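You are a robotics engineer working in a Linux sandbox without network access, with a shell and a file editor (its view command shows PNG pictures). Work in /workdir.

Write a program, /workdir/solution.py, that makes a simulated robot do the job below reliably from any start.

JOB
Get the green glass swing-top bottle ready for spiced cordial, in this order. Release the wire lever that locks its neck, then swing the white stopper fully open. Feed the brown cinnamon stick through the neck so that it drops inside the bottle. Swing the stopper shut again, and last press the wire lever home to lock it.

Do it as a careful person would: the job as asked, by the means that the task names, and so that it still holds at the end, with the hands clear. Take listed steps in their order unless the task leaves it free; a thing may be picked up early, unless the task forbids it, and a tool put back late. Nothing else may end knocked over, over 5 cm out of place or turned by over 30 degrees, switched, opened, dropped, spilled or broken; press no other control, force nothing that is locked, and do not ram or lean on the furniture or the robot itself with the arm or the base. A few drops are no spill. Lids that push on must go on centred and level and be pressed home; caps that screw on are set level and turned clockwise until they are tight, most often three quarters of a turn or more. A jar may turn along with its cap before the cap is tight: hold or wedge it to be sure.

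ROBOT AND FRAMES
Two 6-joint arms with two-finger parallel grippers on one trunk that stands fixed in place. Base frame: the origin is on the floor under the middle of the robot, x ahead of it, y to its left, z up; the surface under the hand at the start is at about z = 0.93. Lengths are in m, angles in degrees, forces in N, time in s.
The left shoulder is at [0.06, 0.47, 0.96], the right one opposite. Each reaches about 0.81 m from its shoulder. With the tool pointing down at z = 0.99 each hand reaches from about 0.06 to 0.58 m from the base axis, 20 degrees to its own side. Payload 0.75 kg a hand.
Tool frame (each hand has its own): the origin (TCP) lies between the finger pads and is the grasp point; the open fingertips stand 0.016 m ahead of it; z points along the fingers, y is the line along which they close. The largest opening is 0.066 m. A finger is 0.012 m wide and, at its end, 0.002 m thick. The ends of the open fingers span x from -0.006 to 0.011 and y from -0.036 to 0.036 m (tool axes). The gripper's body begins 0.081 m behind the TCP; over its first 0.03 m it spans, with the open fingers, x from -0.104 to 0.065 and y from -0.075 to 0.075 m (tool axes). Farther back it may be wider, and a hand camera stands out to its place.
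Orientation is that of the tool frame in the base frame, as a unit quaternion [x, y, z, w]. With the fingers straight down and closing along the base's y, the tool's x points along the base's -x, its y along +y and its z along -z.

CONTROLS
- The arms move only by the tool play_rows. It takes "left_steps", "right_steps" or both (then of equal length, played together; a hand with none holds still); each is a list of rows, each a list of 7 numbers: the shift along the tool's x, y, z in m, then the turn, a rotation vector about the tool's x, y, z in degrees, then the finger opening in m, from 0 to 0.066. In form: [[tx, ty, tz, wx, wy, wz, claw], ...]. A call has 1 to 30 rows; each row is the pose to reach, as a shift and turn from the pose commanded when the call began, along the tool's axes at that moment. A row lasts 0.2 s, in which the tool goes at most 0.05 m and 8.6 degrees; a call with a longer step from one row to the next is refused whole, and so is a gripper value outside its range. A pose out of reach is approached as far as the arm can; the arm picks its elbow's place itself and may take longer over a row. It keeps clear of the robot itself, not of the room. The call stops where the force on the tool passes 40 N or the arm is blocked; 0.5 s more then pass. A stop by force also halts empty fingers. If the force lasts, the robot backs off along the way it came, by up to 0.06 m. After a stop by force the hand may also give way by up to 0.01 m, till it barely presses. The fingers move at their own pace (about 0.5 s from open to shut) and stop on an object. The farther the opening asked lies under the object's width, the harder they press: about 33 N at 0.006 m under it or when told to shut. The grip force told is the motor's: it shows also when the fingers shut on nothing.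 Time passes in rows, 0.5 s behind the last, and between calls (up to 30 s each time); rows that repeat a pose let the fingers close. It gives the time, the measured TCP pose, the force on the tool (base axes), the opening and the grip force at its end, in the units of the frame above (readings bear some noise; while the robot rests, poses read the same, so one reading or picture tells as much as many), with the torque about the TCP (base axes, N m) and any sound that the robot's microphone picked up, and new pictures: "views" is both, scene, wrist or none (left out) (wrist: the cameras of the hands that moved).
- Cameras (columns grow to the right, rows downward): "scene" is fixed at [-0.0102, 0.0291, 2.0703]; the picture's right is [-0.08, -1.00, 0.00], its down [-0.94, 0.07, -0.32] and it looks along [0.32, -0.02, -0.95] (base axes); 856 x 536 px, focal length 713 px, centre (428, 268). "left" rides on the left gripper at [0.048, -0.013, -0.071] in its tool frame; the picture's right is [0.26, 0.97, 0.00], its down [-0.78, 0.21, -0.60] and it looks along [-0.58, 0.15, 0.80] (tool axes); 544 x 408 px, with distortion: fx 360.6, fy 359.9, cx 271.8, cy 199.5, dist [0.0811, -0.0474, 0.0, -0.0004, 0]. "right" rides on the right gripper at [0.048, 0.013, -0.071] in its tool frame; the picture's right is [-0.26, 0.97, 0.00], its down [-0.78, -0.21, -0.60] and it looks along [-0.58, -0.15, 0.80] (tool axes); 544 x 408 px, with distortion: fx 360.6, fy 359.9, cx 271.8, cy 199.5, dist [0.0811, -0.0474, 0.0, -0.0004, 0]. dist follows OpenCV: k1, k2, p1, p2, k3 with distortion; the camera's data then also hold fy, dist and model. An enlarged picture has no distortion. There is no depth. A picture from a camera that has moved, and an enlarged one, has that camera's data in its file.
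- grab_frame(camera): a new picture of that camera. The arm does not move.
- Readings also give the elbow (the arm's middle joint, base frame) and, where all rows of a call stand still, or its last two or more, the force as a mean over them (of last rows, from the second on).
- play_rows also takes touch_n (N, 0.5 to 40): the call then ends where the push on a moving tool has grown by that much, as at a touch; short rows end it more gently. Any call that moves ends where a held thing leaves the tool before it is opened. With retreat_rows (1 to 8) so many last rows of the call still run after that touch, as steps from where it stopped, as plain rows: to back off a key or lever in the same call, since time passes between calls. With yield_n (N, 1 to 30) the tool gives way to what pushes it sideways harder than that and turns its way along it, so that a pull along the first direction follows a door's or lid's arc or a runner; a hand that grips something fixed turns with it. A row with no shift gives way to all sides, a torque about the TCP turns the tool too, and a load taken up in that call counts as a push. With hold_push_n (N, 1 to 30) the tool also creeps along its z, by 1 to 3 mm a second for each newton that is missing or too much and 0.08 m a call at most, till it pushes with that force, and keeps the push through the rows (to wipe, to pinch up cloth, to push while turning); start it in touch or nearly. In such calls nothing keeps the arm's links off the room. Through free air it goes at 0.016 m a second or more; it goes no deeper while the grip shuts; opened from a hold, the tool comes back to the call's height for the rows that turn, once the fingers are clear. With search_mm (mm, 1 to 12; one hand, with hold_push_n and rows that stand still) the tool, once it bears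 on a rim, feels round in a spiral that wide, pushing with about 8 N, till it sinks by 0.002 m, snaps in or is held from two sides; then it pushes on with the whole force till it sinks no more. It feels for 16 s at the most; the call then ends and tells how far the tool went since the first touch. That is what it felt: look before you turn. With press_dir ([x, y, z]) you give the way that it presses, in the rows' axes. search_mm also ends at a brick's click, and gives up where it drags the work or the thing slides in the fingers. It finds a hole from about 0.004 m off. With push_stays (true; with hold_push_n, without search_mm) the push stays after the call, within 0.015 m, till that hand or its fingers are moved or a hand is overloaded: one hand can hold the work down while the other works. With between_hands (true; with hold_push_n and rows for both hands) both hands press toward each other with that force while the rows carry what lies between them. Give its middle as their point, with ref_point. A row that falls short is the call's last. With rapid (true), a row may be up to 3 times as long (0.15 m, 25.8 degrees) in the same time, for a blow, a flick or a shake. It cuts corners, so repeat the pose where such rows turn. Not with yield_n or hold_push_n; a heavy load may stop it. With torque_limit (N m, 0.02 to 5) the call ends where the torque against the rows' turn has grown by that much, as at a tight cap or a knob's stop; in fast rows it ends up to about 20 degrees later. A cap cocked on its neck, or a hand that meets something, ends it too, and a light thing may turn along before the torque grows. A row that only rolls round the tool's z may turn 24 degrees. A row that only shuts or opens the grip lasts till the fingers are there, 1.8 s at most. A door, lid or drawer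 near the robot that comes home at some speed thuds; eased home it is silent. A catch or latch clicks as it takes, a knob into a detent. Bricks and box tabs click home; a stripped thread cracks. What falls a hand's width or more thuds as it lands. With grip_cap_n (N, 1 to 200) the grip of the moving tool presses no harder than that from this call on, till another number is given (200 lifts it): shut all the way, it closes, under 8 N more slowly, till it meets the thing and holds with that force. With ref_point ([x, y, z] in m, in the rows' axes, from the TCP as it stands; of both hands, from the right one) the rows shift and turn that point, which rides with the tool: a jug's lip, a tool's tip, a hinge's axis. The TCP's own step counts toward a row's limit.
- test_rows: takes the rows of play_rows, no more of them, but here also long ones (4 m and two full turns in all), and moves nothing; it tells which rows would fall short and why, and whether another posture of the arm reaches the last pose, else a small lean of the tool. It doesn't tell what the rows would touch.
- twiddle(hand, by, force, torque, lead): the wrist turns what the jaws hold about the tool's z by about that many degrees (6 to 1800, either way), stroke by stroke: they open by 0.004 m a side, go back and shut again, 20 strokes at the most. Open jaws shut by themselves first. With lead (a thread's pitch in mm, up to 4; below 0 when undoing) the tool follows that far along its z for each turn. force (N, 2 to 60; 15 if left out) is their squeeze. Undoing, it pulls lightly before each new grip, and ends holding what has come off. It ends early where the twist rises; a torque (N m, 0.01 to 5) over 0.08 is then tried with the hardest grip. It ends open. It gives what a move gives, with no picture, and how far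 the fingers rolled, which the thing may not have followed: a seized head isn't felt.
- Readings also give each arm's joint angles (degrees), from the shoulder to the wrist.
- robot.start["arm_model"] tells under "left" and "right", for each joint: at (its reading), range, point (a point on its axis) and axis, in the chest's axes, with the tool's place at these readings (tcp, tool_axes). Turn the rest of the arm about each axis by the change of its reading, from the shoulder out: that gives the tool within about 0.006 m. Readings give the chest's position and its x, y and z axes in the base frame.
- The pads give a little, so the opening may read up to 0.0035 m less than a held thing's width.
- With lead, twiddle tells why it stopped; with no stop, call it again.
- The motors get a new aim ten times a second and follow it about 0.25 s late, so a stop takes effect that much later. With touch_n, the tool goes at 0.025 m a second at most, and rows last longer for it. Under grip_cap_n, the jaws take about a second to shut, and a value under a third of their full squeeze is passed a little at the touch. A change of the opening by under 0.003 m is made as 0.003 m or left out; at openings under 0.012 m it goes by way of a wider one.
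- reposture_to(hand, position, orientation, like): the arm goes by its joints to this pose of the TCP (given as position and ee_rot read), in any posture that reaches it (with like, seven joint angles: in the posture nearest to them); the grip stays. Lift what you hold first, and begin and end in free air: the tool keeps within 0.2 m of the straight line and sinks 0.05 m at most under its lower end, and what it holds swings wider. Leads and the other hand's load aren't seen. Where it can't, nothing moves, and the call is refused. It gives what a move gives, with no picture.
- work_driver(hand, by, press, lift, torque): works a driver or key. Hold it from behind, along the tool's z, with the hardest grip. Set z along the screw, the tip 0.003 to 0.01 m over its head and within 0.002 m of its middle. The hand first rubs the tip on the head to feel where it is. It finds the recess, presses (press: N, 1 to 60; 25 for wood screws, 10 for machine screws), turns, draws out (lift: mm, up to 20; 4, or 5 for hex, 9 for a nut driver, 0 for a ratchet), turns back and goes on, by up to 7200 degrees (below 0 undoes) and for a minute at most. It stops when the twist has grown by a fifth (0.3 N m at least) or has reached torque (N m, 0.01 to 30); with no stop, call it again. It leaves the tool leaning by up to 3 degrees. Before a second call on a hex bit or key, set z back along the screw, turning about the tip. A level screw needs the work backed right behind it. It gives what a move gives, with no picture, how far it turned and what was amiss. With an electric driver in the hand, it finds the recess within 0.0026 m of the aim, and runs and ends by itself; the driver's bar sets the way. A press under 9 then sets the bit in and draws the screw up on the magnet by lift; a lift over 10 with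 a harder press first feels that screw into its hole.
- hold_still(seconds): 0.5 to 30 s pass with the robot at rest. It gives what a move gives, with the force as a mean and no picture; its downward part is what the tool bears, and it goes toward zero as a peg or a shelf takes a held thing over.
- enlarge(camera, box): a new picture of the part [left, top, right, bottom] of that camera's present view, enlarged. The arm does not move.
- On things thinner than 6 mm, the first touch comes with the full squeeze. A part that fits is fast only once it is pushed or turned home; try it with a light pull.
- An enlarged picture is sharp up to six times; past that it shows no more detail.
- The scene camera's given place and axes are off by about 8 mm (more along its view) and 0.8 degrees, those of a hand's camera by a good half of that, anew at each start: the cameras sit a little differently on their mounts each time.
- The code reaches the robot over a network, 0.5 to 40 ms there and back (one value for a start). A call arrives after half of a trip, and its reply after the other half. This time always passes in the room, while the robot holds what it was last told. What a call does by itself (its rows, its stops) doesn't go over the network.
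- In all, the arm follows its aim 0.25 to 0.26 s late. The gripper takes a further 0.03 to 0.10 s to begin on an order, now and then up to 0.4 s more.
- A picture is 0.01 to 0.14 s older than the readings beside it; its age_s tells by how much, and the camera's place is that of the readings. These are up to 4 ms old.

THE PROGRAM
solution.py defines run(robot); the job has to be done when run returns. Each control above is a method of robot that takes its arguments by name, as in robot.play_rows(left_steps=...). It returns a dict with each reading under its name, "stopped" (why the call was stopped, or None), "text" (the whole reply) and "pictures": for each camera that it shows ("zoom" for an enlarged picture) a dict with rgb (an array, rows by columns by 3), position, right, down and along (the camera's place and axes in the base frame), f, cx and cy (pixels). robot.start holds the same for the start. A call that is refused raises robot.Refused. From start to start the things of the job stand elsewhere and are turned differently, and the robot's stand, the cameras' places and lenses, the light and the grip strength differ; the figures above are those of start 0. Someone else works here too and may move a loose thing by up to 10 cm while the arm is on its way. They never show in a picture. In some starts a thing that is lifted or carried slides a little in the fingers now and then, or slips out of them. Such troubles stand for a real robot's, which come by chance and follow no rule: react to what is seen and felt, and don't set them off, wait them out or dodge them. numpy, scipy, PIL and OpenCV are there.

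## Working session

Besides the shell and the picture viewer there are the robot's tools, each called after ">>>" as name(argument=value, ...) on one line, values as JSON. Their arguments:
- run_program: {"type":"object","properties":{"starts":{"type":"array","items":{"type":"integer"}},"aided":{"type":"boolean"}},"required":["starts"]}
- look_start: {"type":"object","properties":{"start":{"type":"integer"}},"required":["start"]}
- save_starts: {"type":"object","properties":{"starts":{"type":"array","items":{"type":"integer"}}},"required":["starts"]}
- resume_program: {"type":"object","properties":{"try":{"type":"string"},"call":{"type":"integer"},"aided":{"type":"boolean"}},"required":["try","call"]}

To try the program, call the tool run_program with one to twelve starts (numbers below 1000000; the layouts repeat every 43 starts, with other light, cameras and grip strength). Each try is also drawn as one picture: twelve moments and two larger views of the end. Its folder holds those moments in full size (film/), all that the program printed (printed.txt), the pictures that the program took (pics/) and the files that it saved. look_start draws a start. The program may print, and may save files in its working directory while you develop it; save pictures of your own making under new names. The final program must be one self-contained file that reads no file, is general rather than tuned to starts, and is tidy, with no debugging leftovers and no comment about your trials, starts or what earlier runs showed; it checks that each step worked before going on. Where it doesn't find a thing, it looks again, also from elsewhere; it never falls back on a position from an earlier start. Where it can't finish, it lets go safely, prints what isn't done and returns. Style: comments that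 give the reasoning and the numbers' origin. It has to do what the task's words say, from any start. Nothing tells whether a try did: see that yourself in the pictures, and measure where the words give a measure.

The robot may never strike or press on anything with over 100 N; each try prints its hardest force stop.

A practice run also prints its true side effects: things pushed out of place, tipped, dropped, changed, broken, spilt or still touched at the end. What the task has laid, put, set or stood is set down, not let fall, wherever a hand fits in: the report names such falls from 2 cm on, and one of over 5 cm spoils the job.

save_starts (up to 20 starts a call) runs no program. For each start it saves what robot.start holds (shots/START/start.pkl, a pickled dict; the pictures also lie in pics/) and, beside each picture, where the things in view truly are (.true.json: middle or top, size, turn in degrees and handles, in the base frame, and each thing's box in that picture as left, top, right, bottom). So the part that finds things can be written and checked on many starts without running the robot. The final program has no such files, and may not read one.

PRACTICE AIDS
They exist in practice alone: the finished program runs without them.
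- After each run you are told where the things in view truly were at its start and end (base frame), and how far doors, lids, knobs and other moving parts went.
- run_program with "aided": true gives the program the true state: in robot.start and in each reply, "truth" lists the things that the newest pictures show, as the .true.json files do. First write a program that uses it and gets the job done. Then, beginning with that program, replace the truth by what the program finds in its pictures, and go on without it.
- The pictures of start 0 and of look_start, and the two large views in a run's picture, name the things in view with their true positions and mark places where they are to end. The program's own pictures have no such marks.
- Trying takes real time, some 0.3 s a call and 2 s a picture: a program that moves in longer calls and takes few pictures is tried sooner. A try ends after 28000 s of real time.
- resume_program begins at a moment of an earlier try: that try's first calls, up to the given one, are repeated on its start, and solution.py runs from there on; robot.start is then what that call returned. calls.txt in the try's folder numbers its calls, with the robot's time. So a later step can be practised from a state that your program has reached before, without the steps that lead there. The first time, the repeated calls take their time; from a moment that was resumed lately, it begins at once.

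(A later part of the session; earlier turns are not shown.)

```bash
cd /workdir; cat src/6_job.py
```

```text
# ---------------------------------------------------------------- the job

# True fits score 0.4 to 0.7; a wrong place scores under 0.25 as a bottle, wood grain up to 0.45 as a stick.
BOTTLE_FIT, STICK_FIT, HELD_FIT = 0.3, 0.5, 0.3
# Enough to clear the counter in spite of the arm's errors, and too little to topple if it slips.
LIFT = 18 * MM
# The jaws' full squeeze carries the bottle; about a third of it does for the cap and the brittle stick.
FULL_GRIP, LIGHT_GRIP = 200, 14
STICK_GAP = 5 * MM, 13 * MM
ATTEMPTS = 6


class Job:
    def __init__(self, robot):
        self.robot = robot
        self.left, self.right = Hand(robot, "left"), Hand(robot, "right")
        self.scene = View(robot.start["pictures"]["scene"])
        self.bottle = self.stick = None     # as last seen by any camera
        self.stood = None                   # the bottle where it was first taken hold of
        self.holder = None                  # the hand whose jaws are shut on the bottle
        self.lifted = False                 # whether it has the bottle off the counter
        self.held = None                    # the stick in the right tool's axes, while it is held

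    # ------------------------------------------------------------ finding things

    def scene_overview(self):
        """A picture of the counter, and a way to enlarge parts of it."""
        return (View(self.robot.grab_frame(camera="scene")["pictures"]["scene"]),
                lambda point, half: View(enlarge(self.robot, "scene", self.scene, point, half)))

    def overviews(self, bend):
        """The scene camera's overview; then, as the wall cupboard may hide things from it, those of the free hands.

        They look out from their home postures, which pass above the bottle, with the wrist at that bend."""
        yield self.scene_overview()
        for hand in (self.right, self.left):
            if hand is not self.holder:
                self.withdraw(hand)
                for waist in (45, 15):
                    hand.glide(np.r_[waist, hand.home[1:5], bend, hand.home[6]])
                    yield hand.view_of(hand.grab()), hand.look
                hand.glide(hand.home)

    def find_bottle(self):
        angles = self.bottle.angles if self.bottle else (0.0, 0.0)
        # Open, the bottle shows no white cap; then, or if no white spot is it, the counter is searched patch by patch.
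        patches = sorted((np.array([x, y, MOUTH_Z]) for x in (0.38, 0.52, 0.66) for y in (-0.12, 0.02, 0.16)),
                         key=lambda place: flat_distance(place, self.bottle.origin if self.bottle else BEST_PLACE))
        for view, zoom in self.overviews(80):
            spots = bottle_candidates(view) if angles[1] < 30 else []
            for place, reaches in [(spot, [0.025]) for spot in spots] + [(patch, [0.1, 0.025]) for patch in patches]:
                if not view.shows(view.project(place[None]))[0]:
                    continue
                for reach in reaches:
                    bottle = fit_bottle(zoom(place, 0.035 + reach), Bottle(place, np.eye(3), angles), reach, 1.5, (1.0, 1.0), True)
                    place = bottle.origin
                if bottle.score > BOTTLE_FIT:
                    self.bottle = Bottle(np.r_[place[:2], MOUTH_Z], turn(UP, bottle.facing), angles)
                    return
        raise Trouble("the bottle was not found")

    def stick_in(self, view, zoom):
        """The stick lying on the counter in this picture, or None."""
        for guess in stick_candidates(view):
            close = zoom(guess.origin, 0.06)
            stick = fit_stick(close, guess, 0.012)
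            if stick.score > STICK_FIT and not (self.bottle and flat_distance(stick.origin, self.bottle.origin) < 0.03):
                return Stick(close.at_height(stick.origin, COUNTER_Z + STICK_HALF[2]), turn(UP, stick.facing))
        return None

    def find_stick(self):
        self.stick = next(filter(None, (self.stick_in(*overview) for overview in self.overviews(105))), None)
        if self.stick is None:
            raise Trouble("the cinnamon stick was not found")

    def sight(self, hand, reach=0.012, doubt=None, standing=True, any_facing=False):
        """Fit the bottle anew in this hand's camera; doubt names a hinge that may be anywhere in its swing.

        A standing bottle is upright, so its seeming lean shows how the hand droops."""
        origin, axes, (lever, stopper) = hand.bottle.origin, hand.bottle.axes, self.bottle.angles
        view = hand.look(origin - axes[:, 2] * 18 * MM, 0.05 + 0.5 * reach)
        if self.held and hand is self.right:
            view.hide(hand.point(self.held.at(np.sign(Stick.corners) * STICK_HALF)))
        angles, swings = {None: ([(lever, stopper)], (1.0, 1.0)),
                          "lever": ([(a, stopper) for a in (0, 20, 40, LEVER_OPEN)], (8.0, 1.0)),
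                          "stopper": ([(lever, a) for a in np.linspace(0, STOPPER_OPEN, 6)], (3.0, 10.0))}[doubt]
        bottle = best_fit([fit_bottle(view, Bottle(origin, axes, a), reach, 4.0, swings, any_facing) for a in angles], hand.bottle)
        if bottle.score < BOTTLE_FIT or np.linalg.norm(bottle.origin - origin) > reach + 0.012:
            raise Trouble("the bottle was not seen where it should be")
        if standing:
            fix = onto(bottle.axes[:, 2], UP)
            hand.droop, bottle = fix @ hand.droop, bottle.moved(spin=fix, about=hand.p)
        bottle.angles = np.clip(bottle.angles if doubt else self.bottle.angles, 0, (LEVER_OPEN, STOPPER_OPEN))
        self.bottle = hand.bottle = bottle
        return bottle

    def sight_stick(self, guess, reach):
        stick = fit_stick(self.right.look(guess.origin, 0.045 + reach), guess, reach)
        if stick.score < STICK_FIT:
            raise Trouble("the stick was not seen where it should be")
        return stick

    def sight_held(self):
        """See how the stick sits in the fingers: it may have slid along itself or swung about the pinch."""
        hand = self.right
        guess = Stick(hand.point(self.held.origin), hand.axes @ self.held.axes)
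        view = hand.look(hand.point(PINCH + self.held.axes[:, 0] * 0.018), 0.025)
        field, shifts = guess.features(view), guess.axes.T * np.array([[3.0], [0.4], [1.0]]) * MM
        stick = best_fit([refine(view, field, guess.moved(guess.axes[:, 0] * slid * MM), shifts, (2.0, 3.0, 0.5))
                          for slid in (-12, -6, 0, 6, 12)], guess)
        if stick.score < HELD_FIT or not STICK_GAP[0] < hand.gap < STICK_GAP[1]:
            raise Trouble("the stick is not in the fingers")
        self.held = Stick((stick.origin - hand.p) @ hand.axes, hand.axes.T @ stick.axes)

    # ------------------------------------------------------------ moving the bottle

    def come_near(self, hand):
        """Have this hand open before the bottle, with a fresh sight of it, and the right one out of its way."""
        if self.holder is hand:
            self.withdraw(self.right)
            self.let_go()
            return self.sight(hand)
        self.withdraw(self.right)
        self.find_bottle()
        self.withdraw(self.right)
        hand.bottle = self.bottle
        hand.travel(hold_pose(hand, self.bottle.origin, heading(self.bottle.origin - hand.shoulder), 0.11), WRIST_UP)
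        self.sight(hand, 0.04, any_facing=True)

    def take_hold(self, hand, azimuth):
        def distance():
            return flat_distance(hand.point(HOLD_POINT), hand.bottle.origin)

        now = heading(hand.axes[:, 2])
        if abs(azimuth - now) > 8:
            # Over a wide swivel the arm's error changes by more than the jaws clear the glass.
            hand.move(hold_pose(hand, hand.bottle.origin, now, max(distance(), 0.07)), step=0.012)
            steps, far = np.linspace(0, 1, int(abs(azimuth - now) / 5) + 2)[1:], distance()
            hand.follow([hold_pose(hand, hand.bottle.origin, now + (azimuth - now) * t, far + (0.07 - far) * t) for t in steps], swing=6)
            self.sight(hand, 0.03)
        if distance() > 0.05:
            hand.settle(hold_pose(hand, hand.bottle.origin, azimuth, 0.04), 2 * MM)
            self.sight(hand, 0.02)
        # The open jaws clear the glass by 6 mm a side; shut off-centre they would tilt the bottle.
        for _ in range(3):
            hand.settle(hold_pose(hand, hand.bottle.origin, azimuth), step=0.01)
            self.sight(hand)
            if np.linalg.norm(hand.point(HOLD_POINT) + UP * HOLD_DEPTH - hand.bottle.origin) < 3 * MM:
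                break
        self.holder, self.stood = hand, self.stood or hand.bottle
        hand.set_gap(0.0, grip_cap_n=FULL_GRIP)
        if abs(hand.gap - HOLD_GAP) > 7 * MM:
            raise Trouble("the jaws did not shut on the bottle's shoulder")

    def let_go(self):
        if self.holder:
            self.holder.set_gap(FULL_GAP)
            self.holder = None

    def stroke(self, hand, grip, place, spin):
        """Take the bottle at the heading grip, carry it just off the counter to place, turned by spin, and set it down."""
        self.take_hold(hand, grip)
        start = hand.bottle.origin + UP * LIFT
        way = np.r_[(place - start)[:2], 0.0]
        self.lifted = True
        hand.settle(hold_pose(hand, start, grip), 3 * MM, step=0.005)
        steps = np.linspace(0, 1, int(max(abs(spin) / 4, np.linalg.norm(way) / 0.012)) + 2)[1:]
        hand.follow([hold_pose(hand, start + way * t, grip + spin * t) for t in steps])
        hand.settle(hold_pose(hand, start + way, grip + spin), 3 * MM)
        hand.bottle = hand.bottle.moved(UP * LIFT + way, turn(UP, spin))
        self.set_down(hand)
        self.sight(hand, 0.02)

    def set_down(self, hand):
        before = hand.p
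        hand.lower(0.0, LIFT + 0.04)
        hand.bottle, self.lifted = hand.bottle.moved(hand.p - before), False
        self.let_go()

    def bring(self, hand, goal, turning_place):
        """Stand the bottle as goal stands. What one stroke cannot turn is turned at turning_place first."""
        for _ in range(4):
            origin, spin = hand.bottle.origin, wrap(goal.facing - hand.bottle.facing)
            if flat_distance(origin, goal.origin) < 0.015 and abs(spin) < 6:
                return
            place, (here, there, midway) = goal.origin, (hold_range(hand, p) for p in (origin, goal.origin, turning_place))
            if here is None or there is None:
                raise Trouble("the bottle is out of reach")
            if not there[0] - here[1] - 4 < spin < there[1] - here[0] + 4:
                # Go the way round that suits two strokes better, and share the turn between them.
                least, most = midway[0] - here[1] + there[0] - midway[1], midway[1] - here[0] + there[1] - midway[0]
                spin = min(spin, spin - 360 * np.sign(spin), key=lambda s: abs(2 * s - least - most))
                spin = np.interp(spin, (least, most), (midway[0] - here[1], midway[1] - here[0]))
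                place, there = turning_place, midway
            # Both ends of the stroke keep equally far, in proportion, from the ends of their ranges.
            span = (there[0] - here[1], there[1] - here[0] + 1e-6)
            self.stroke(hand, np.interp(spin, span, here[::-1]), place, np.clip(spin, *span))
        raise Trouble("the bottle did not come to stand as wanted")

    def steady(self, anew=False):
        """Have the left hand hold the bottle, stood where the right one can work on it."""
        if self.holder and not anew:
            return
        left = self.left
        if self.stick is None:
            self.find_stick()
        stand = work_stand(left, self.right, self.stick)
        self.come_near(left)
        self.bring(left, stand, stand.origin)
        self.take_hold(left, left.bottle.facing + HOLD_SIDE)
        left.rest()

    # ------------------------------------------------------------ lever and stopper

    def approach(self, pose, doubt):
        """Bring the right hand to 2 cm from pose(bottle, back), looking at the bottle on the way."""
        hand = self.right
        if hand.bottle is None:
            hand.bottle = self.left.bottle
            hand.travel(pose(hand.bottle, 0.09), WRIST_UP)
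        else:
            hand.settle(pose(hand.bottle, 0.06), 3 * MM)
        self.sight(hand, 0.04, doubt)
        hand.settle(pose(hand.bottle, 0.022))
        self.sight(hand, 0.015)

    def release_lever(self):
        self.steady()
        hand = self.right
        self.approach(lambda bottle, back: lever_pose(hand, bottle, *LEVER_LIFT[0], back), "lever")
        bottle = hand.bottle
        hand.settle(lever_pose(hand, bottle, *LEVER_LIFT[0]), step=0.006)
        hand.follow([lever_pose(hand, bottle, *point) for point in LEVER_LIFT[1:]], step=0.003, free=False)
        hand.follow([lever_pose(hand, bottle, *LEVER_LIFT[-2], back) for back in (0.0, 0.035)], step=0.008)
        if self.sight(hand, doubt="lever").lever < LEVER_OPEN - 8:
            raise Trouble("the lever did not come up")

    def swing_stopper(self, target):
        """Pinch the cap and roll it about its hinge, 5 degrees past the stop for the arm's softness."""
        def room(angle):
            # Open, the cap lies close by the neck: one finger has to go in between them.
            return 0.032 if angle > 60 else 0.044

        self.steady()
        hand = self.right
        self.approach(lambda bottle, back: stopper_pose(hand, bottle, self.bottle.stopper, back), "stopper")
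        bottle, way = hand.bottle, 1 if target else -1
        hand.set_gap(room(bottle.stopper))
        hand.settle(stopper_pose(hand, bottle, bottle.stopper), step=0.006)
        hand.set_gap(0.0, grip_cap_n=LIGHT_GRIP)
        if abs(hand.gap - 0.022) > 0.005:
            raise Trouble("the fingers did not get the stopper")
        # The last 20 degrees go slowly, to ease it onto its stop.
        angles = np.r_[np.arange(bottle.stopper, target - 20 * way, 5 * way), np.arange(target - 20 * way, target + 6 * way, 2 * way)]
        hand.follow([stopper_pose(hand, bottle, a) for a in angles if (a - bottle.stopper) * way > 0], swing=6, free=False)
        hand.set_gap(room(target))
        hand.move(stopper_pose(hand, bottle, target, 0.035), step=0.008)
        hand.set_gap(FULL_GAP)
        if abs(self.sight(hand, 0.015, "stopper").stopper - target) > 6:
            raise Trouble("the stopper did not go all the way")
        self.bottle.angles[1] = target

    def open_stopper(self):
        self.swing_stopper(STOPPER_OPEN)

    def shut_stopper(self):
        self.swing_stopper(0.0)

    def lock_lever(self):
        self.steady()
        hand, above = self.right, LEVER_OPEN + 14
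        self.approach(lambda bottle, back: press_pose(hand, bottle, above, back=back), "lever")
        bottle = hand.bottle
        hand.settle(press_pose(hand, bottle, above), step=0.006)
        hand.sounds.clear()
        hand.follow([press_pose(hand, bottle, a) for a in np.arange(above - 4, -1, -5)], step=0.003, free=False)
        for down in np.arange(2, 16, 3) * MM:
            clicked = "click" in " ".join(hand.sounds)
            hand.move(press_pose(hand, bottle, 0, down), step=0.002, free=False)
            if clicked:
                break
        hand.follow([press_pose(hand, bottle, 15, back=back) for back in (0.0, 0.035)], step=0.008)
        if self.sight(hand, doubt="lever").lever > 5:
            raise Trouble("the lever did not lock")
        self.bottle.angles[0] = 0.0

    # ------------------------------------------------------------ the stick

    def pick_stick(self):
        hand = self.right
        self.withdraw(hand)
        self.find_stick()
        pick = best_pick(hand, pick_choices(hand, self.stick), self.left.bottle, 0.02)
        if pick is None:
            self.steady(anew=True)
            pick = best_pick(hand, pick_choices(hand, self.stick), self.left.bottle, 0.01)
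        if pick is None:
            raise Trouble("there is no room to pick up the stick")
        _, stick, tilt, lean = pick
        hand.travel(pick_pose(hand, stick, tilt, lean, 0.07), WRIST_DOWN)
        stick = self.sight_stick(stick, 0.04)
        hand.settle(pick_pose(hand, stick, tilt, lean, 0.025), 2 * MM)
        stick = self.sight_stick(stick, 0.012)
        # Half open, a leaning hand's lower finger meets the counter hardly before the other.
        p, R = pick_pose(hand, stick, tilt, lean)
        hand.settle((p + UP * 0.015, R), gap=0.026)
        hand.lower(0.01, 0.04)
        hand.set_gap(0.0, grip_cap_n=LIGHT_GRIP)
        self.held = as_picked(tilt)
        hand.shift(UP * 0.02 - hand.axes[:, 2] * 0.04 + unit(hand.shoulder - hand.p) * 0.02, step=0.01)
        self.sight_held()

    def feed_stick(self):
        self.steady()
        if self.held is None:
            self.pick_stick()
        hand = self.right
        hand.bottle = self.left.bottle
        side = feed_side(hand, hand.bottle, self.held) or LEVER_SIDE - 20

        def pose(height, back=0.0, aside=0.0):
            return feed_pose(hand, hand.bottle, self.held, side, height, back, aside)

        # The hand turns level well away from the bottle, and all the way over the counter.
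        q = hand.posture(pose(0.035, 0.16), WRIST_DOWN, FULL_REACH)
        if q is None:
            raise Trouble("the stick cannot be brought upright to the mouth")
        hand.glide(q)
        # Beside the neck, the camera sees it all between the stick and the edge of its picture.
        for back, reach in ((0.075, 0.04), (0.042, 0.012)):
            hand.settle(pose(0.0, back, 0.014), 2 * MM)
            self.sight(hand, reach)
        self.sight_held()
        over = stick_out(self.held) + 6 * MM
        hand.follow([pose(over + 6 * MM, 0.042), pose(over + 6 * MM)], step=0.012)
        hand.settle(pose(over), 0.8 * MM)
        self.sight(hand, 0.006, standing=False)
        self.sight_held()
        hand.move(pose(12 * MM - 14 * MM * min(self.held.axes[2, 0], 0)), step=0.003, free=False)
        self.sight_held()
        hand.set_gap(0.02)
        self.held = None
        hand.shift(UP * 0.015 - hand.axes[:, 2] * 0.04, step=0.01)
        hand.set_gap(FULL_GAP)

    # ------------------------------------------------------------ finishing and recovering

    def withdraw(self, hand):
        """Straight back from the bottle, then home, out of the scene camera's way."""
        near = 0.11 - flat_distance(hand.p, self.bottle.origin) if self.bottle else 0.0
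        if near > 0:
            hand.shift(UP * 0.01 - hand.axes[:, 2] * near, step=0.012)
        if hand.aim_gap < FULL_GAP and not (self.held and hand is self.right):
            hand.set_gap(FULL_GAP)
        hand.go_home()
        hand.bottle = None

    def put_back(self):
        left = self.left
        self.come_near(left)
        self.bring(left, self.stood, BEST_PLACE)
        self.withdraw(left)

    def clear_right(self):
        hand = self.right
        if not STICK_GAP[0] < hand.gap < STICK_GAP[1]:
            self.held = None
        if self.held is None and hand.gap < 0.03:
            hand.set_gap(0.032)
        if hand.p[2] < COUNTER_Z + 0.05:
            hand.shift(UP * 0.02 - hand.axes[:, 2] * 0.04)
        self.withdraw(hand)

    def clear_left(self):
        try:
            if self.lifted:
                self.set_down(self.left)
        finally:
            self.lifted = False
            self.let_go()
            self.withdraw(self.left)


def attempt(robot, action):
    """Do it; gives what went wrong, or None."""
    try:
        action()
    except (Trouble, robot.Refused) as trouble:
        return str(trouble)
    return None


def run(robot):
    job = Job(robot)
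    steps = [("release the wire lever", job.release_lever), ("swing the stopper open", job.open_stopper),
             ("drop the cinnamon stick into the bottle", job.feed_stick), ("swing the stopper shut", job.shut_stopper),
             ("press the wire lever home", job.lock_lever), ("put the bottle back", job.put_back)]
    for number, (name, step) in enumerate(steps):
        for failures in range(ATTEMPTS):
            trouble = attempt(robot, step)
            if trouble is None:
                break
            print(f"Could not {name}: {trouble}.")
            attempt(robot, job.clear_right)
            if job.lifted or job.holder is None or failures % 2:
                attempt(robot, job.clear_left)
        else:
            print("Not done: " + "; ".join(name for name, _ in steps[number:]) + ".")
            return
    print("Done.")
```

```bash
cd /workdir; cat runs/018_start0/log.txt; ls runs/018_start0
```

```text
#0 release_lever
#0 find_stick
#2 v1 d [-1 -2 -4] [ 429 -236  930] tilt [ 0.2 -1. ] psi 130 =0.66 |  [ 425 -225  934] y-50 t0
#2 come_near left
#2 find_bottle
#4 v2 d [2 0 3] [ 354  -40 1139] tilt [-0.5  0.7] psi 166 L-0 S0 =0.63 |  L-0 S-0 [ 353  -32 1032] y167 t0
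#9 v3 d [-14  -1   5] [ 340  -41 1141] tilt [-0.2 -1.5] psi 164 L-1 S-0 =0.52 |  L-0 S-0 [ 353  -32 1032] y167 t0
#9 bring left  [0.42  0.04  1.136]
#9 stroke left -85.163 [0.42  0.04  1.136] 86.059
#9 take_hold left -85.163
#12 v4 d [-2  3 -8] [ 338  -37 1136] tilt [-0.1  0.3] psi 163 L1 S-0 =0.55 |  L-0 S-0 [ 353  -32 1032] y167 t0
#14 v5 d [1 0 0] [ 339  -37 1135] tilt [-0.6  0.1] psi 164 L-0 S0 =0.53 |  L-0 S-0 [ 353  -32 1032] y167 t0
#16 v6 d [ 1  1 -1] [ 340  -36 1135] tilt [-0.1  0.2] psi 165 L-0 S1 =0.48 |  L-0 S-0 [ 353  -32 1032] y167 t0
#28 v7 d [0 3 1] [ 420   41 1142] tilt [-0.4  1. ] psi -110 L-1 S-0 =0.49 |  L-0 S-0 [ 430   46 1032] y-109 t0
#28 stroke left -83.808 [0.42  0.04  1.136] 85.116
#28 take_hold left -83.808
#31 v8 d [ -4   1 -11] [ 416   41 1132] tilt [ 1.5 -2.6] psi -111 L1 S-0 =0.57 |  L-0 S-0 [ 430   46 1032] y-109 t0
#34 v9 d [1 0 0] [ 416   43 1135] tilt [-0.5  1.4] psi -111 L-0 S-1 =0.53 |  L-0 S-0 [ 430   46 1032] y-109 t0
#37 v10 d [ 1  1 -1] [ 417   42 1133] tilt [ 0.2 -0. ] psi -111 L-0 S-1 =0.47 |  L-0 S-0 [ 430   46 1032] y-109 t0
#49 v11 d [-2  4  1] [ 418   43 1142] tilt [-1.   1.2] psi -24 L-0 S-0 =0.46 |  L-0 S-0 [ 429   47 1032] y-25 t0
#49 take_hold left -68.89
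#52 v12 d [-4 -2 -7] [ 416   39 1135] tilt [ 1.7 -1.7] psi -27 L-1 S-0 =0.50 |  L-0 S-0 [ 429   47 1032] y-25 t0
#54 v13 d [1 0 0] [ 416   40 1139] tilt [-0.4  0.1] psi -28 L-1 S-0 =0.44 |  L-0 S-0 [ 429   47 1032] y-25 t0
#56 v14 d [ 0  2 -3] [ 416   42 1135] tilt [-0.3  0.2] psi -27 L-0 S-1 =0.42 |  L-0 S-0 [ 429   47 1032] y-25 t0
#59 v15 d [0 0 0] [ 416   42 1135] tilt [-0.1  0.2] psi -26 L-0 S-1 =0.42 |  L-0 S-0 [ 429   47 1032] y-25 t0
#68 v16 d [-22   0   9] [ 394   42 1144] tilt [2.3 1.6] psi -22 L1 S-1 =0.65 |  L-0 S-0 [ 428   48 1033] y-25 t0
#72 v17 d [ 4  2 -4] [ 397   44 1140] tilt [-0.3  0. ] psi -23 L1 S-0 =0.60 |  L-0 S-0 [ 428   48 1033] y-25 t0
#77 v18 d [-5  3  1] [ 392   46 1142] tilt [ 1.5 -2.1] psi -24 L62 S-0 =0.62 |  L60 S-0 [ 428   47 1033] y-25 t2
#77 open_stopper
#77 swing_stopper 130.0
#80 v19 d [ 8 13 20] [ 401   59 1158] tilt [-4.4 -5.1] psi -21 L61 S1 =0.54 |  L60 S-0 [ 428   47 1033] y-25 t2
#83 v20 d [ 0 -6  1] [ 401   53 1149] tilt [1.9 3.6] psi -20 L61 S0 =0.51 |  L60 S-0 [ 428   47 1033] y-25 t2
#93 v21 d [ 1  0 -1] [ 402   54 1150] tilt [ 0.1 -0.7] psi -23 L61 S129 =0.58 |  L60 S130 [ 428   48 1033] y-26 t1
#93 feed_stick
#93 pick_stick
#97 find_stick
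#99 v22 d [ 0 -2 -4] [ 430 -236  930] tilt [ 0.3 -0.8] psi 130 =0.66 |  [ 425 -225  934] y-50 t0
#103 v23 d [ 2 22 -3] [ 430 -213  931] tilt [1.  0.4] psi -53 =0.75 |  [ 425 -225  934] y-50 t0
#106 v24 d [-5 -1  1] [ 425 -214  932] tilt [1.6 0.6] psi -53 =0.77 |  [ 425 -225  934] y-50 t0
#115 v25 d [ 4 -4 -1] [ 408 -224  995] tilt [-1.9 -6.3] psi -52 =0.56 |  [ 410 -234  996] y-50 t2
#115    held [-7.8 -0.4 13.4] [ 0.997 -0.014  0.07 ] out 24.6 gap 0.0087
#118 v26 d [16  8 -3] [ 431   50 1132] tilt [2.4 1.8] psi -30 L60 S129 =0.54 |  L60 S130 [ 428   48 1033] y-26 t0
#120 v27 d [-2  1  2] [ 430   51 1137] tilt [ 0.1 -0.3] psi -30 L60 S129 =0.46 |  L60 S130 [ 428   48 1033] y-26 t0
#121 v28 d [0 1 0] [ 450   11 1139] tilt [  0.1 -57.2] psi 84 =0.57 |  [ 451    6 1144] y-82 t85
#121    held [-1.8 -0.8 15. ] [ 0.994 -0.019  0.109] out 30.7 gap 0.0087
#127 v29 d [-3  0  5] [ 427   50 1141] tilt [-0.3 -0.6] psi -32 L60 S130 =0.45 |  L60 S130 [ 428   48 1033] y-26 t0
#128 v30 d [ 0  0 -6] [ 429   51 1186] tilt [ -0.3 -57.3] psi -26 =0.60 |  [ 429   46 1180] y-82 t82
#128    held [-8.2 -0.6 14.5] [ 0.995 -0.022  0.102] out 24.4 gap 0.0087
#130 v31 d [0 0 0] [ 428   49 1173] tilt [ -2.8 -57.2] psi 58 =0.53 |  [ 428   43 1170] y-84 t84
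#130    held [-8.2 -0.6 14.7] [ 0.995 -0.027  0.096] out 24.3 gap 0.0087
#131 heard  thud
#141 shut_stopper
#141 swing_stopper 0.0
#148 v36 d [-12  12  21] [ 404   54 1156] tilt [ 1.2 -3.4] psi -25 L60 S129 =0.57 |  L59 S130 [ 428   48 1033] y-26 t0
#151 v37 d [ 3 -3  0] [ 407   52 1153] tilt [-1.4 -0.7] psi -25 L60 S129 =0.56 |  L59 S130 [ 428   48 1033] y-26 t0
#159 heard  thud
#163 v38 d [-3  2 -2] [ 404   53 1150] tilt [ 6.9 -1.1] psi -21 L55 S5 =0.51 |  L46 S-0 [ 428   48 1033] y-26 t0
#163 lock_lever
#166 v39 d [ -7 -16 -26] [ 398   37 1125] tilt [-3.  5.] psi -21 L48 S1 =0.64 |  L46 S-0 [ 428   48 1033] y-26 t0
#171 v40 d [ 4 -1  2] [ 398   42 1136] tilt [-0.2  0.3] psi -22 L48 S1 =0.61 |  L46 S-0 [ 428   48 1033] y-26 t0
#175 heard  click
#178 v41 d [-1  1  2] [ 397   43 1138] tilt [-1.5  1. ] psi -24 L1 S-0 =0.61 |  L-0 S-0 [ 428   48 1032] y-26 t0
#178 put_back
#178 come_near left
#184 v42 d [-1  1  0] [ 415   43 1135] tilt [ 0.  -0.1] psi -28 L0 S-1 =0.42 |  L-0 S-0 [ 428   48 1032] y-26 t0
#184 bring left  [0.42  0.04  1.136]
#184 stroke left -1.376 [0.42  0.04  1.136] -81.893
#184 take_hold left -1.376
#187 v43 d [2 1 9] [ 417   44 1144] tilt [-0.6  1.4] psi -26 L0 S-0 =0.52 |  L-0 S-0 [ 428   48 1032] y-26 t0
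#189 v44 d [ 0  0 -1] [ 417   42 1142] tilt [-0.1 -0. ] psi -25 L0 S-0 =0.49 |  L-0 S-0 [ 428   48 1032] y-26 t0
#192 v45 d [1 0 0] [ 418   42 1142] tilt [-0.2 -0.2] psi -25 L-0 S-0 =0.46 |  L-0 S-0 [ 428   48 1032] y-26 t0
#208 v46 d [ 4 -5  0] [ 427   36 1134] tilt [ 1.1 -0.9] psi -107 L-1 S-1 =0.50 |  L-0 S-0 [ 439   42 1032] y-105 t0
#208 stroke left 2.305 [ 0.34  -0.036  1.135] -88.403
#208 take_hold left 2.305
#211 v47 d [ 2  0 11] [ 428   37 1145] tilt [-1.6  0.5] psi -107 L-1 S0 =0.53 |  L-0 S-0 [ 439   42 1032] y-105 t0
#213 v48 d [0 0 0] [ 429   36 1142] tilt [0.5 0.3] psi -105 L1 S0 =0.53 |  L-0 S-0 [ 439   42 1032] y-105 t0
#215 v49 d [0 0 0] [ 429   36 1143] tilt [-0.4  0.1] psi -106 L-1 S-0 =0.49 |  L-0 S-0 [ 439   42 1032] y-105 t0
#231 v50 d [ 3 -6  0] [ 343  -43 1135] tilt [ 1.  -0.9] psi 166 L-1 S0 =0.50 |  L-0 S-0 [ 355  -38 1032] y168 t0
calls.txt
film
film.png
log.txt
look01.pkl
look02.pkl
look03.pkl
look04.pkl
look05.pkl
look06.pkl
look07.pkl
look08.pkl
look09.pkl
look10.pkl
look11.pkl
look12.pkl
look13.pkl
look14.pkl
look15.pkl
look16.pkl
look17.pkl
look18.pkl
look19.pkl
look20.pkl
look21.pkl
look22.pkl
look23.pkl
look24.pkl
look25.pkl
look26.pkl
look27.pkl
look28.pkl
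look29.pkl
look30.pkl
look31.pkl
look36.pkl
look37.pkl
look38.pkl
look39.pkl
look40.pkl
look41.pkl
look42.pkl
look43.pkl
look44.pkl
look45.pkl
look46.pkl
look47.pkl
look48.pkl
look49.pkl
look50.pkl
moves.txt
pics
printed.txt
solution.py
tape.pkl
v01_s.png
v02_b.png
v03_b.png
v04_b.png
v05_b.png
v06_b.png
v07_b.png
v08_b.png
v09_b.png
v10_b.png
v11_b.png
v12_b.png
v13_b.png
v14_b.png
v15_b.png
v16_b.png
v17_b.png
v18_b.png
v19_b.png
v20_b.png
v21_b.png
v22_s.png
v23_s.png
v24_s.png
v25_s.png
v26_b.png
v27_b.png
v28_s.png
v29_b.png
v30_s.png
v31_s.png
v32_scene.png
v33_inside.png
v34_inside.png
v35_scene.png
v36_b.png
v37_b.png
v38_b.png
v39_b.png
v40_b.png
v41_b.png
v42_b.png
v43_b.png
v44_b.png
v45_b.png
v46_b.png
v47_b.png
v48_b.png
v49_b.png
v50_b.png
```

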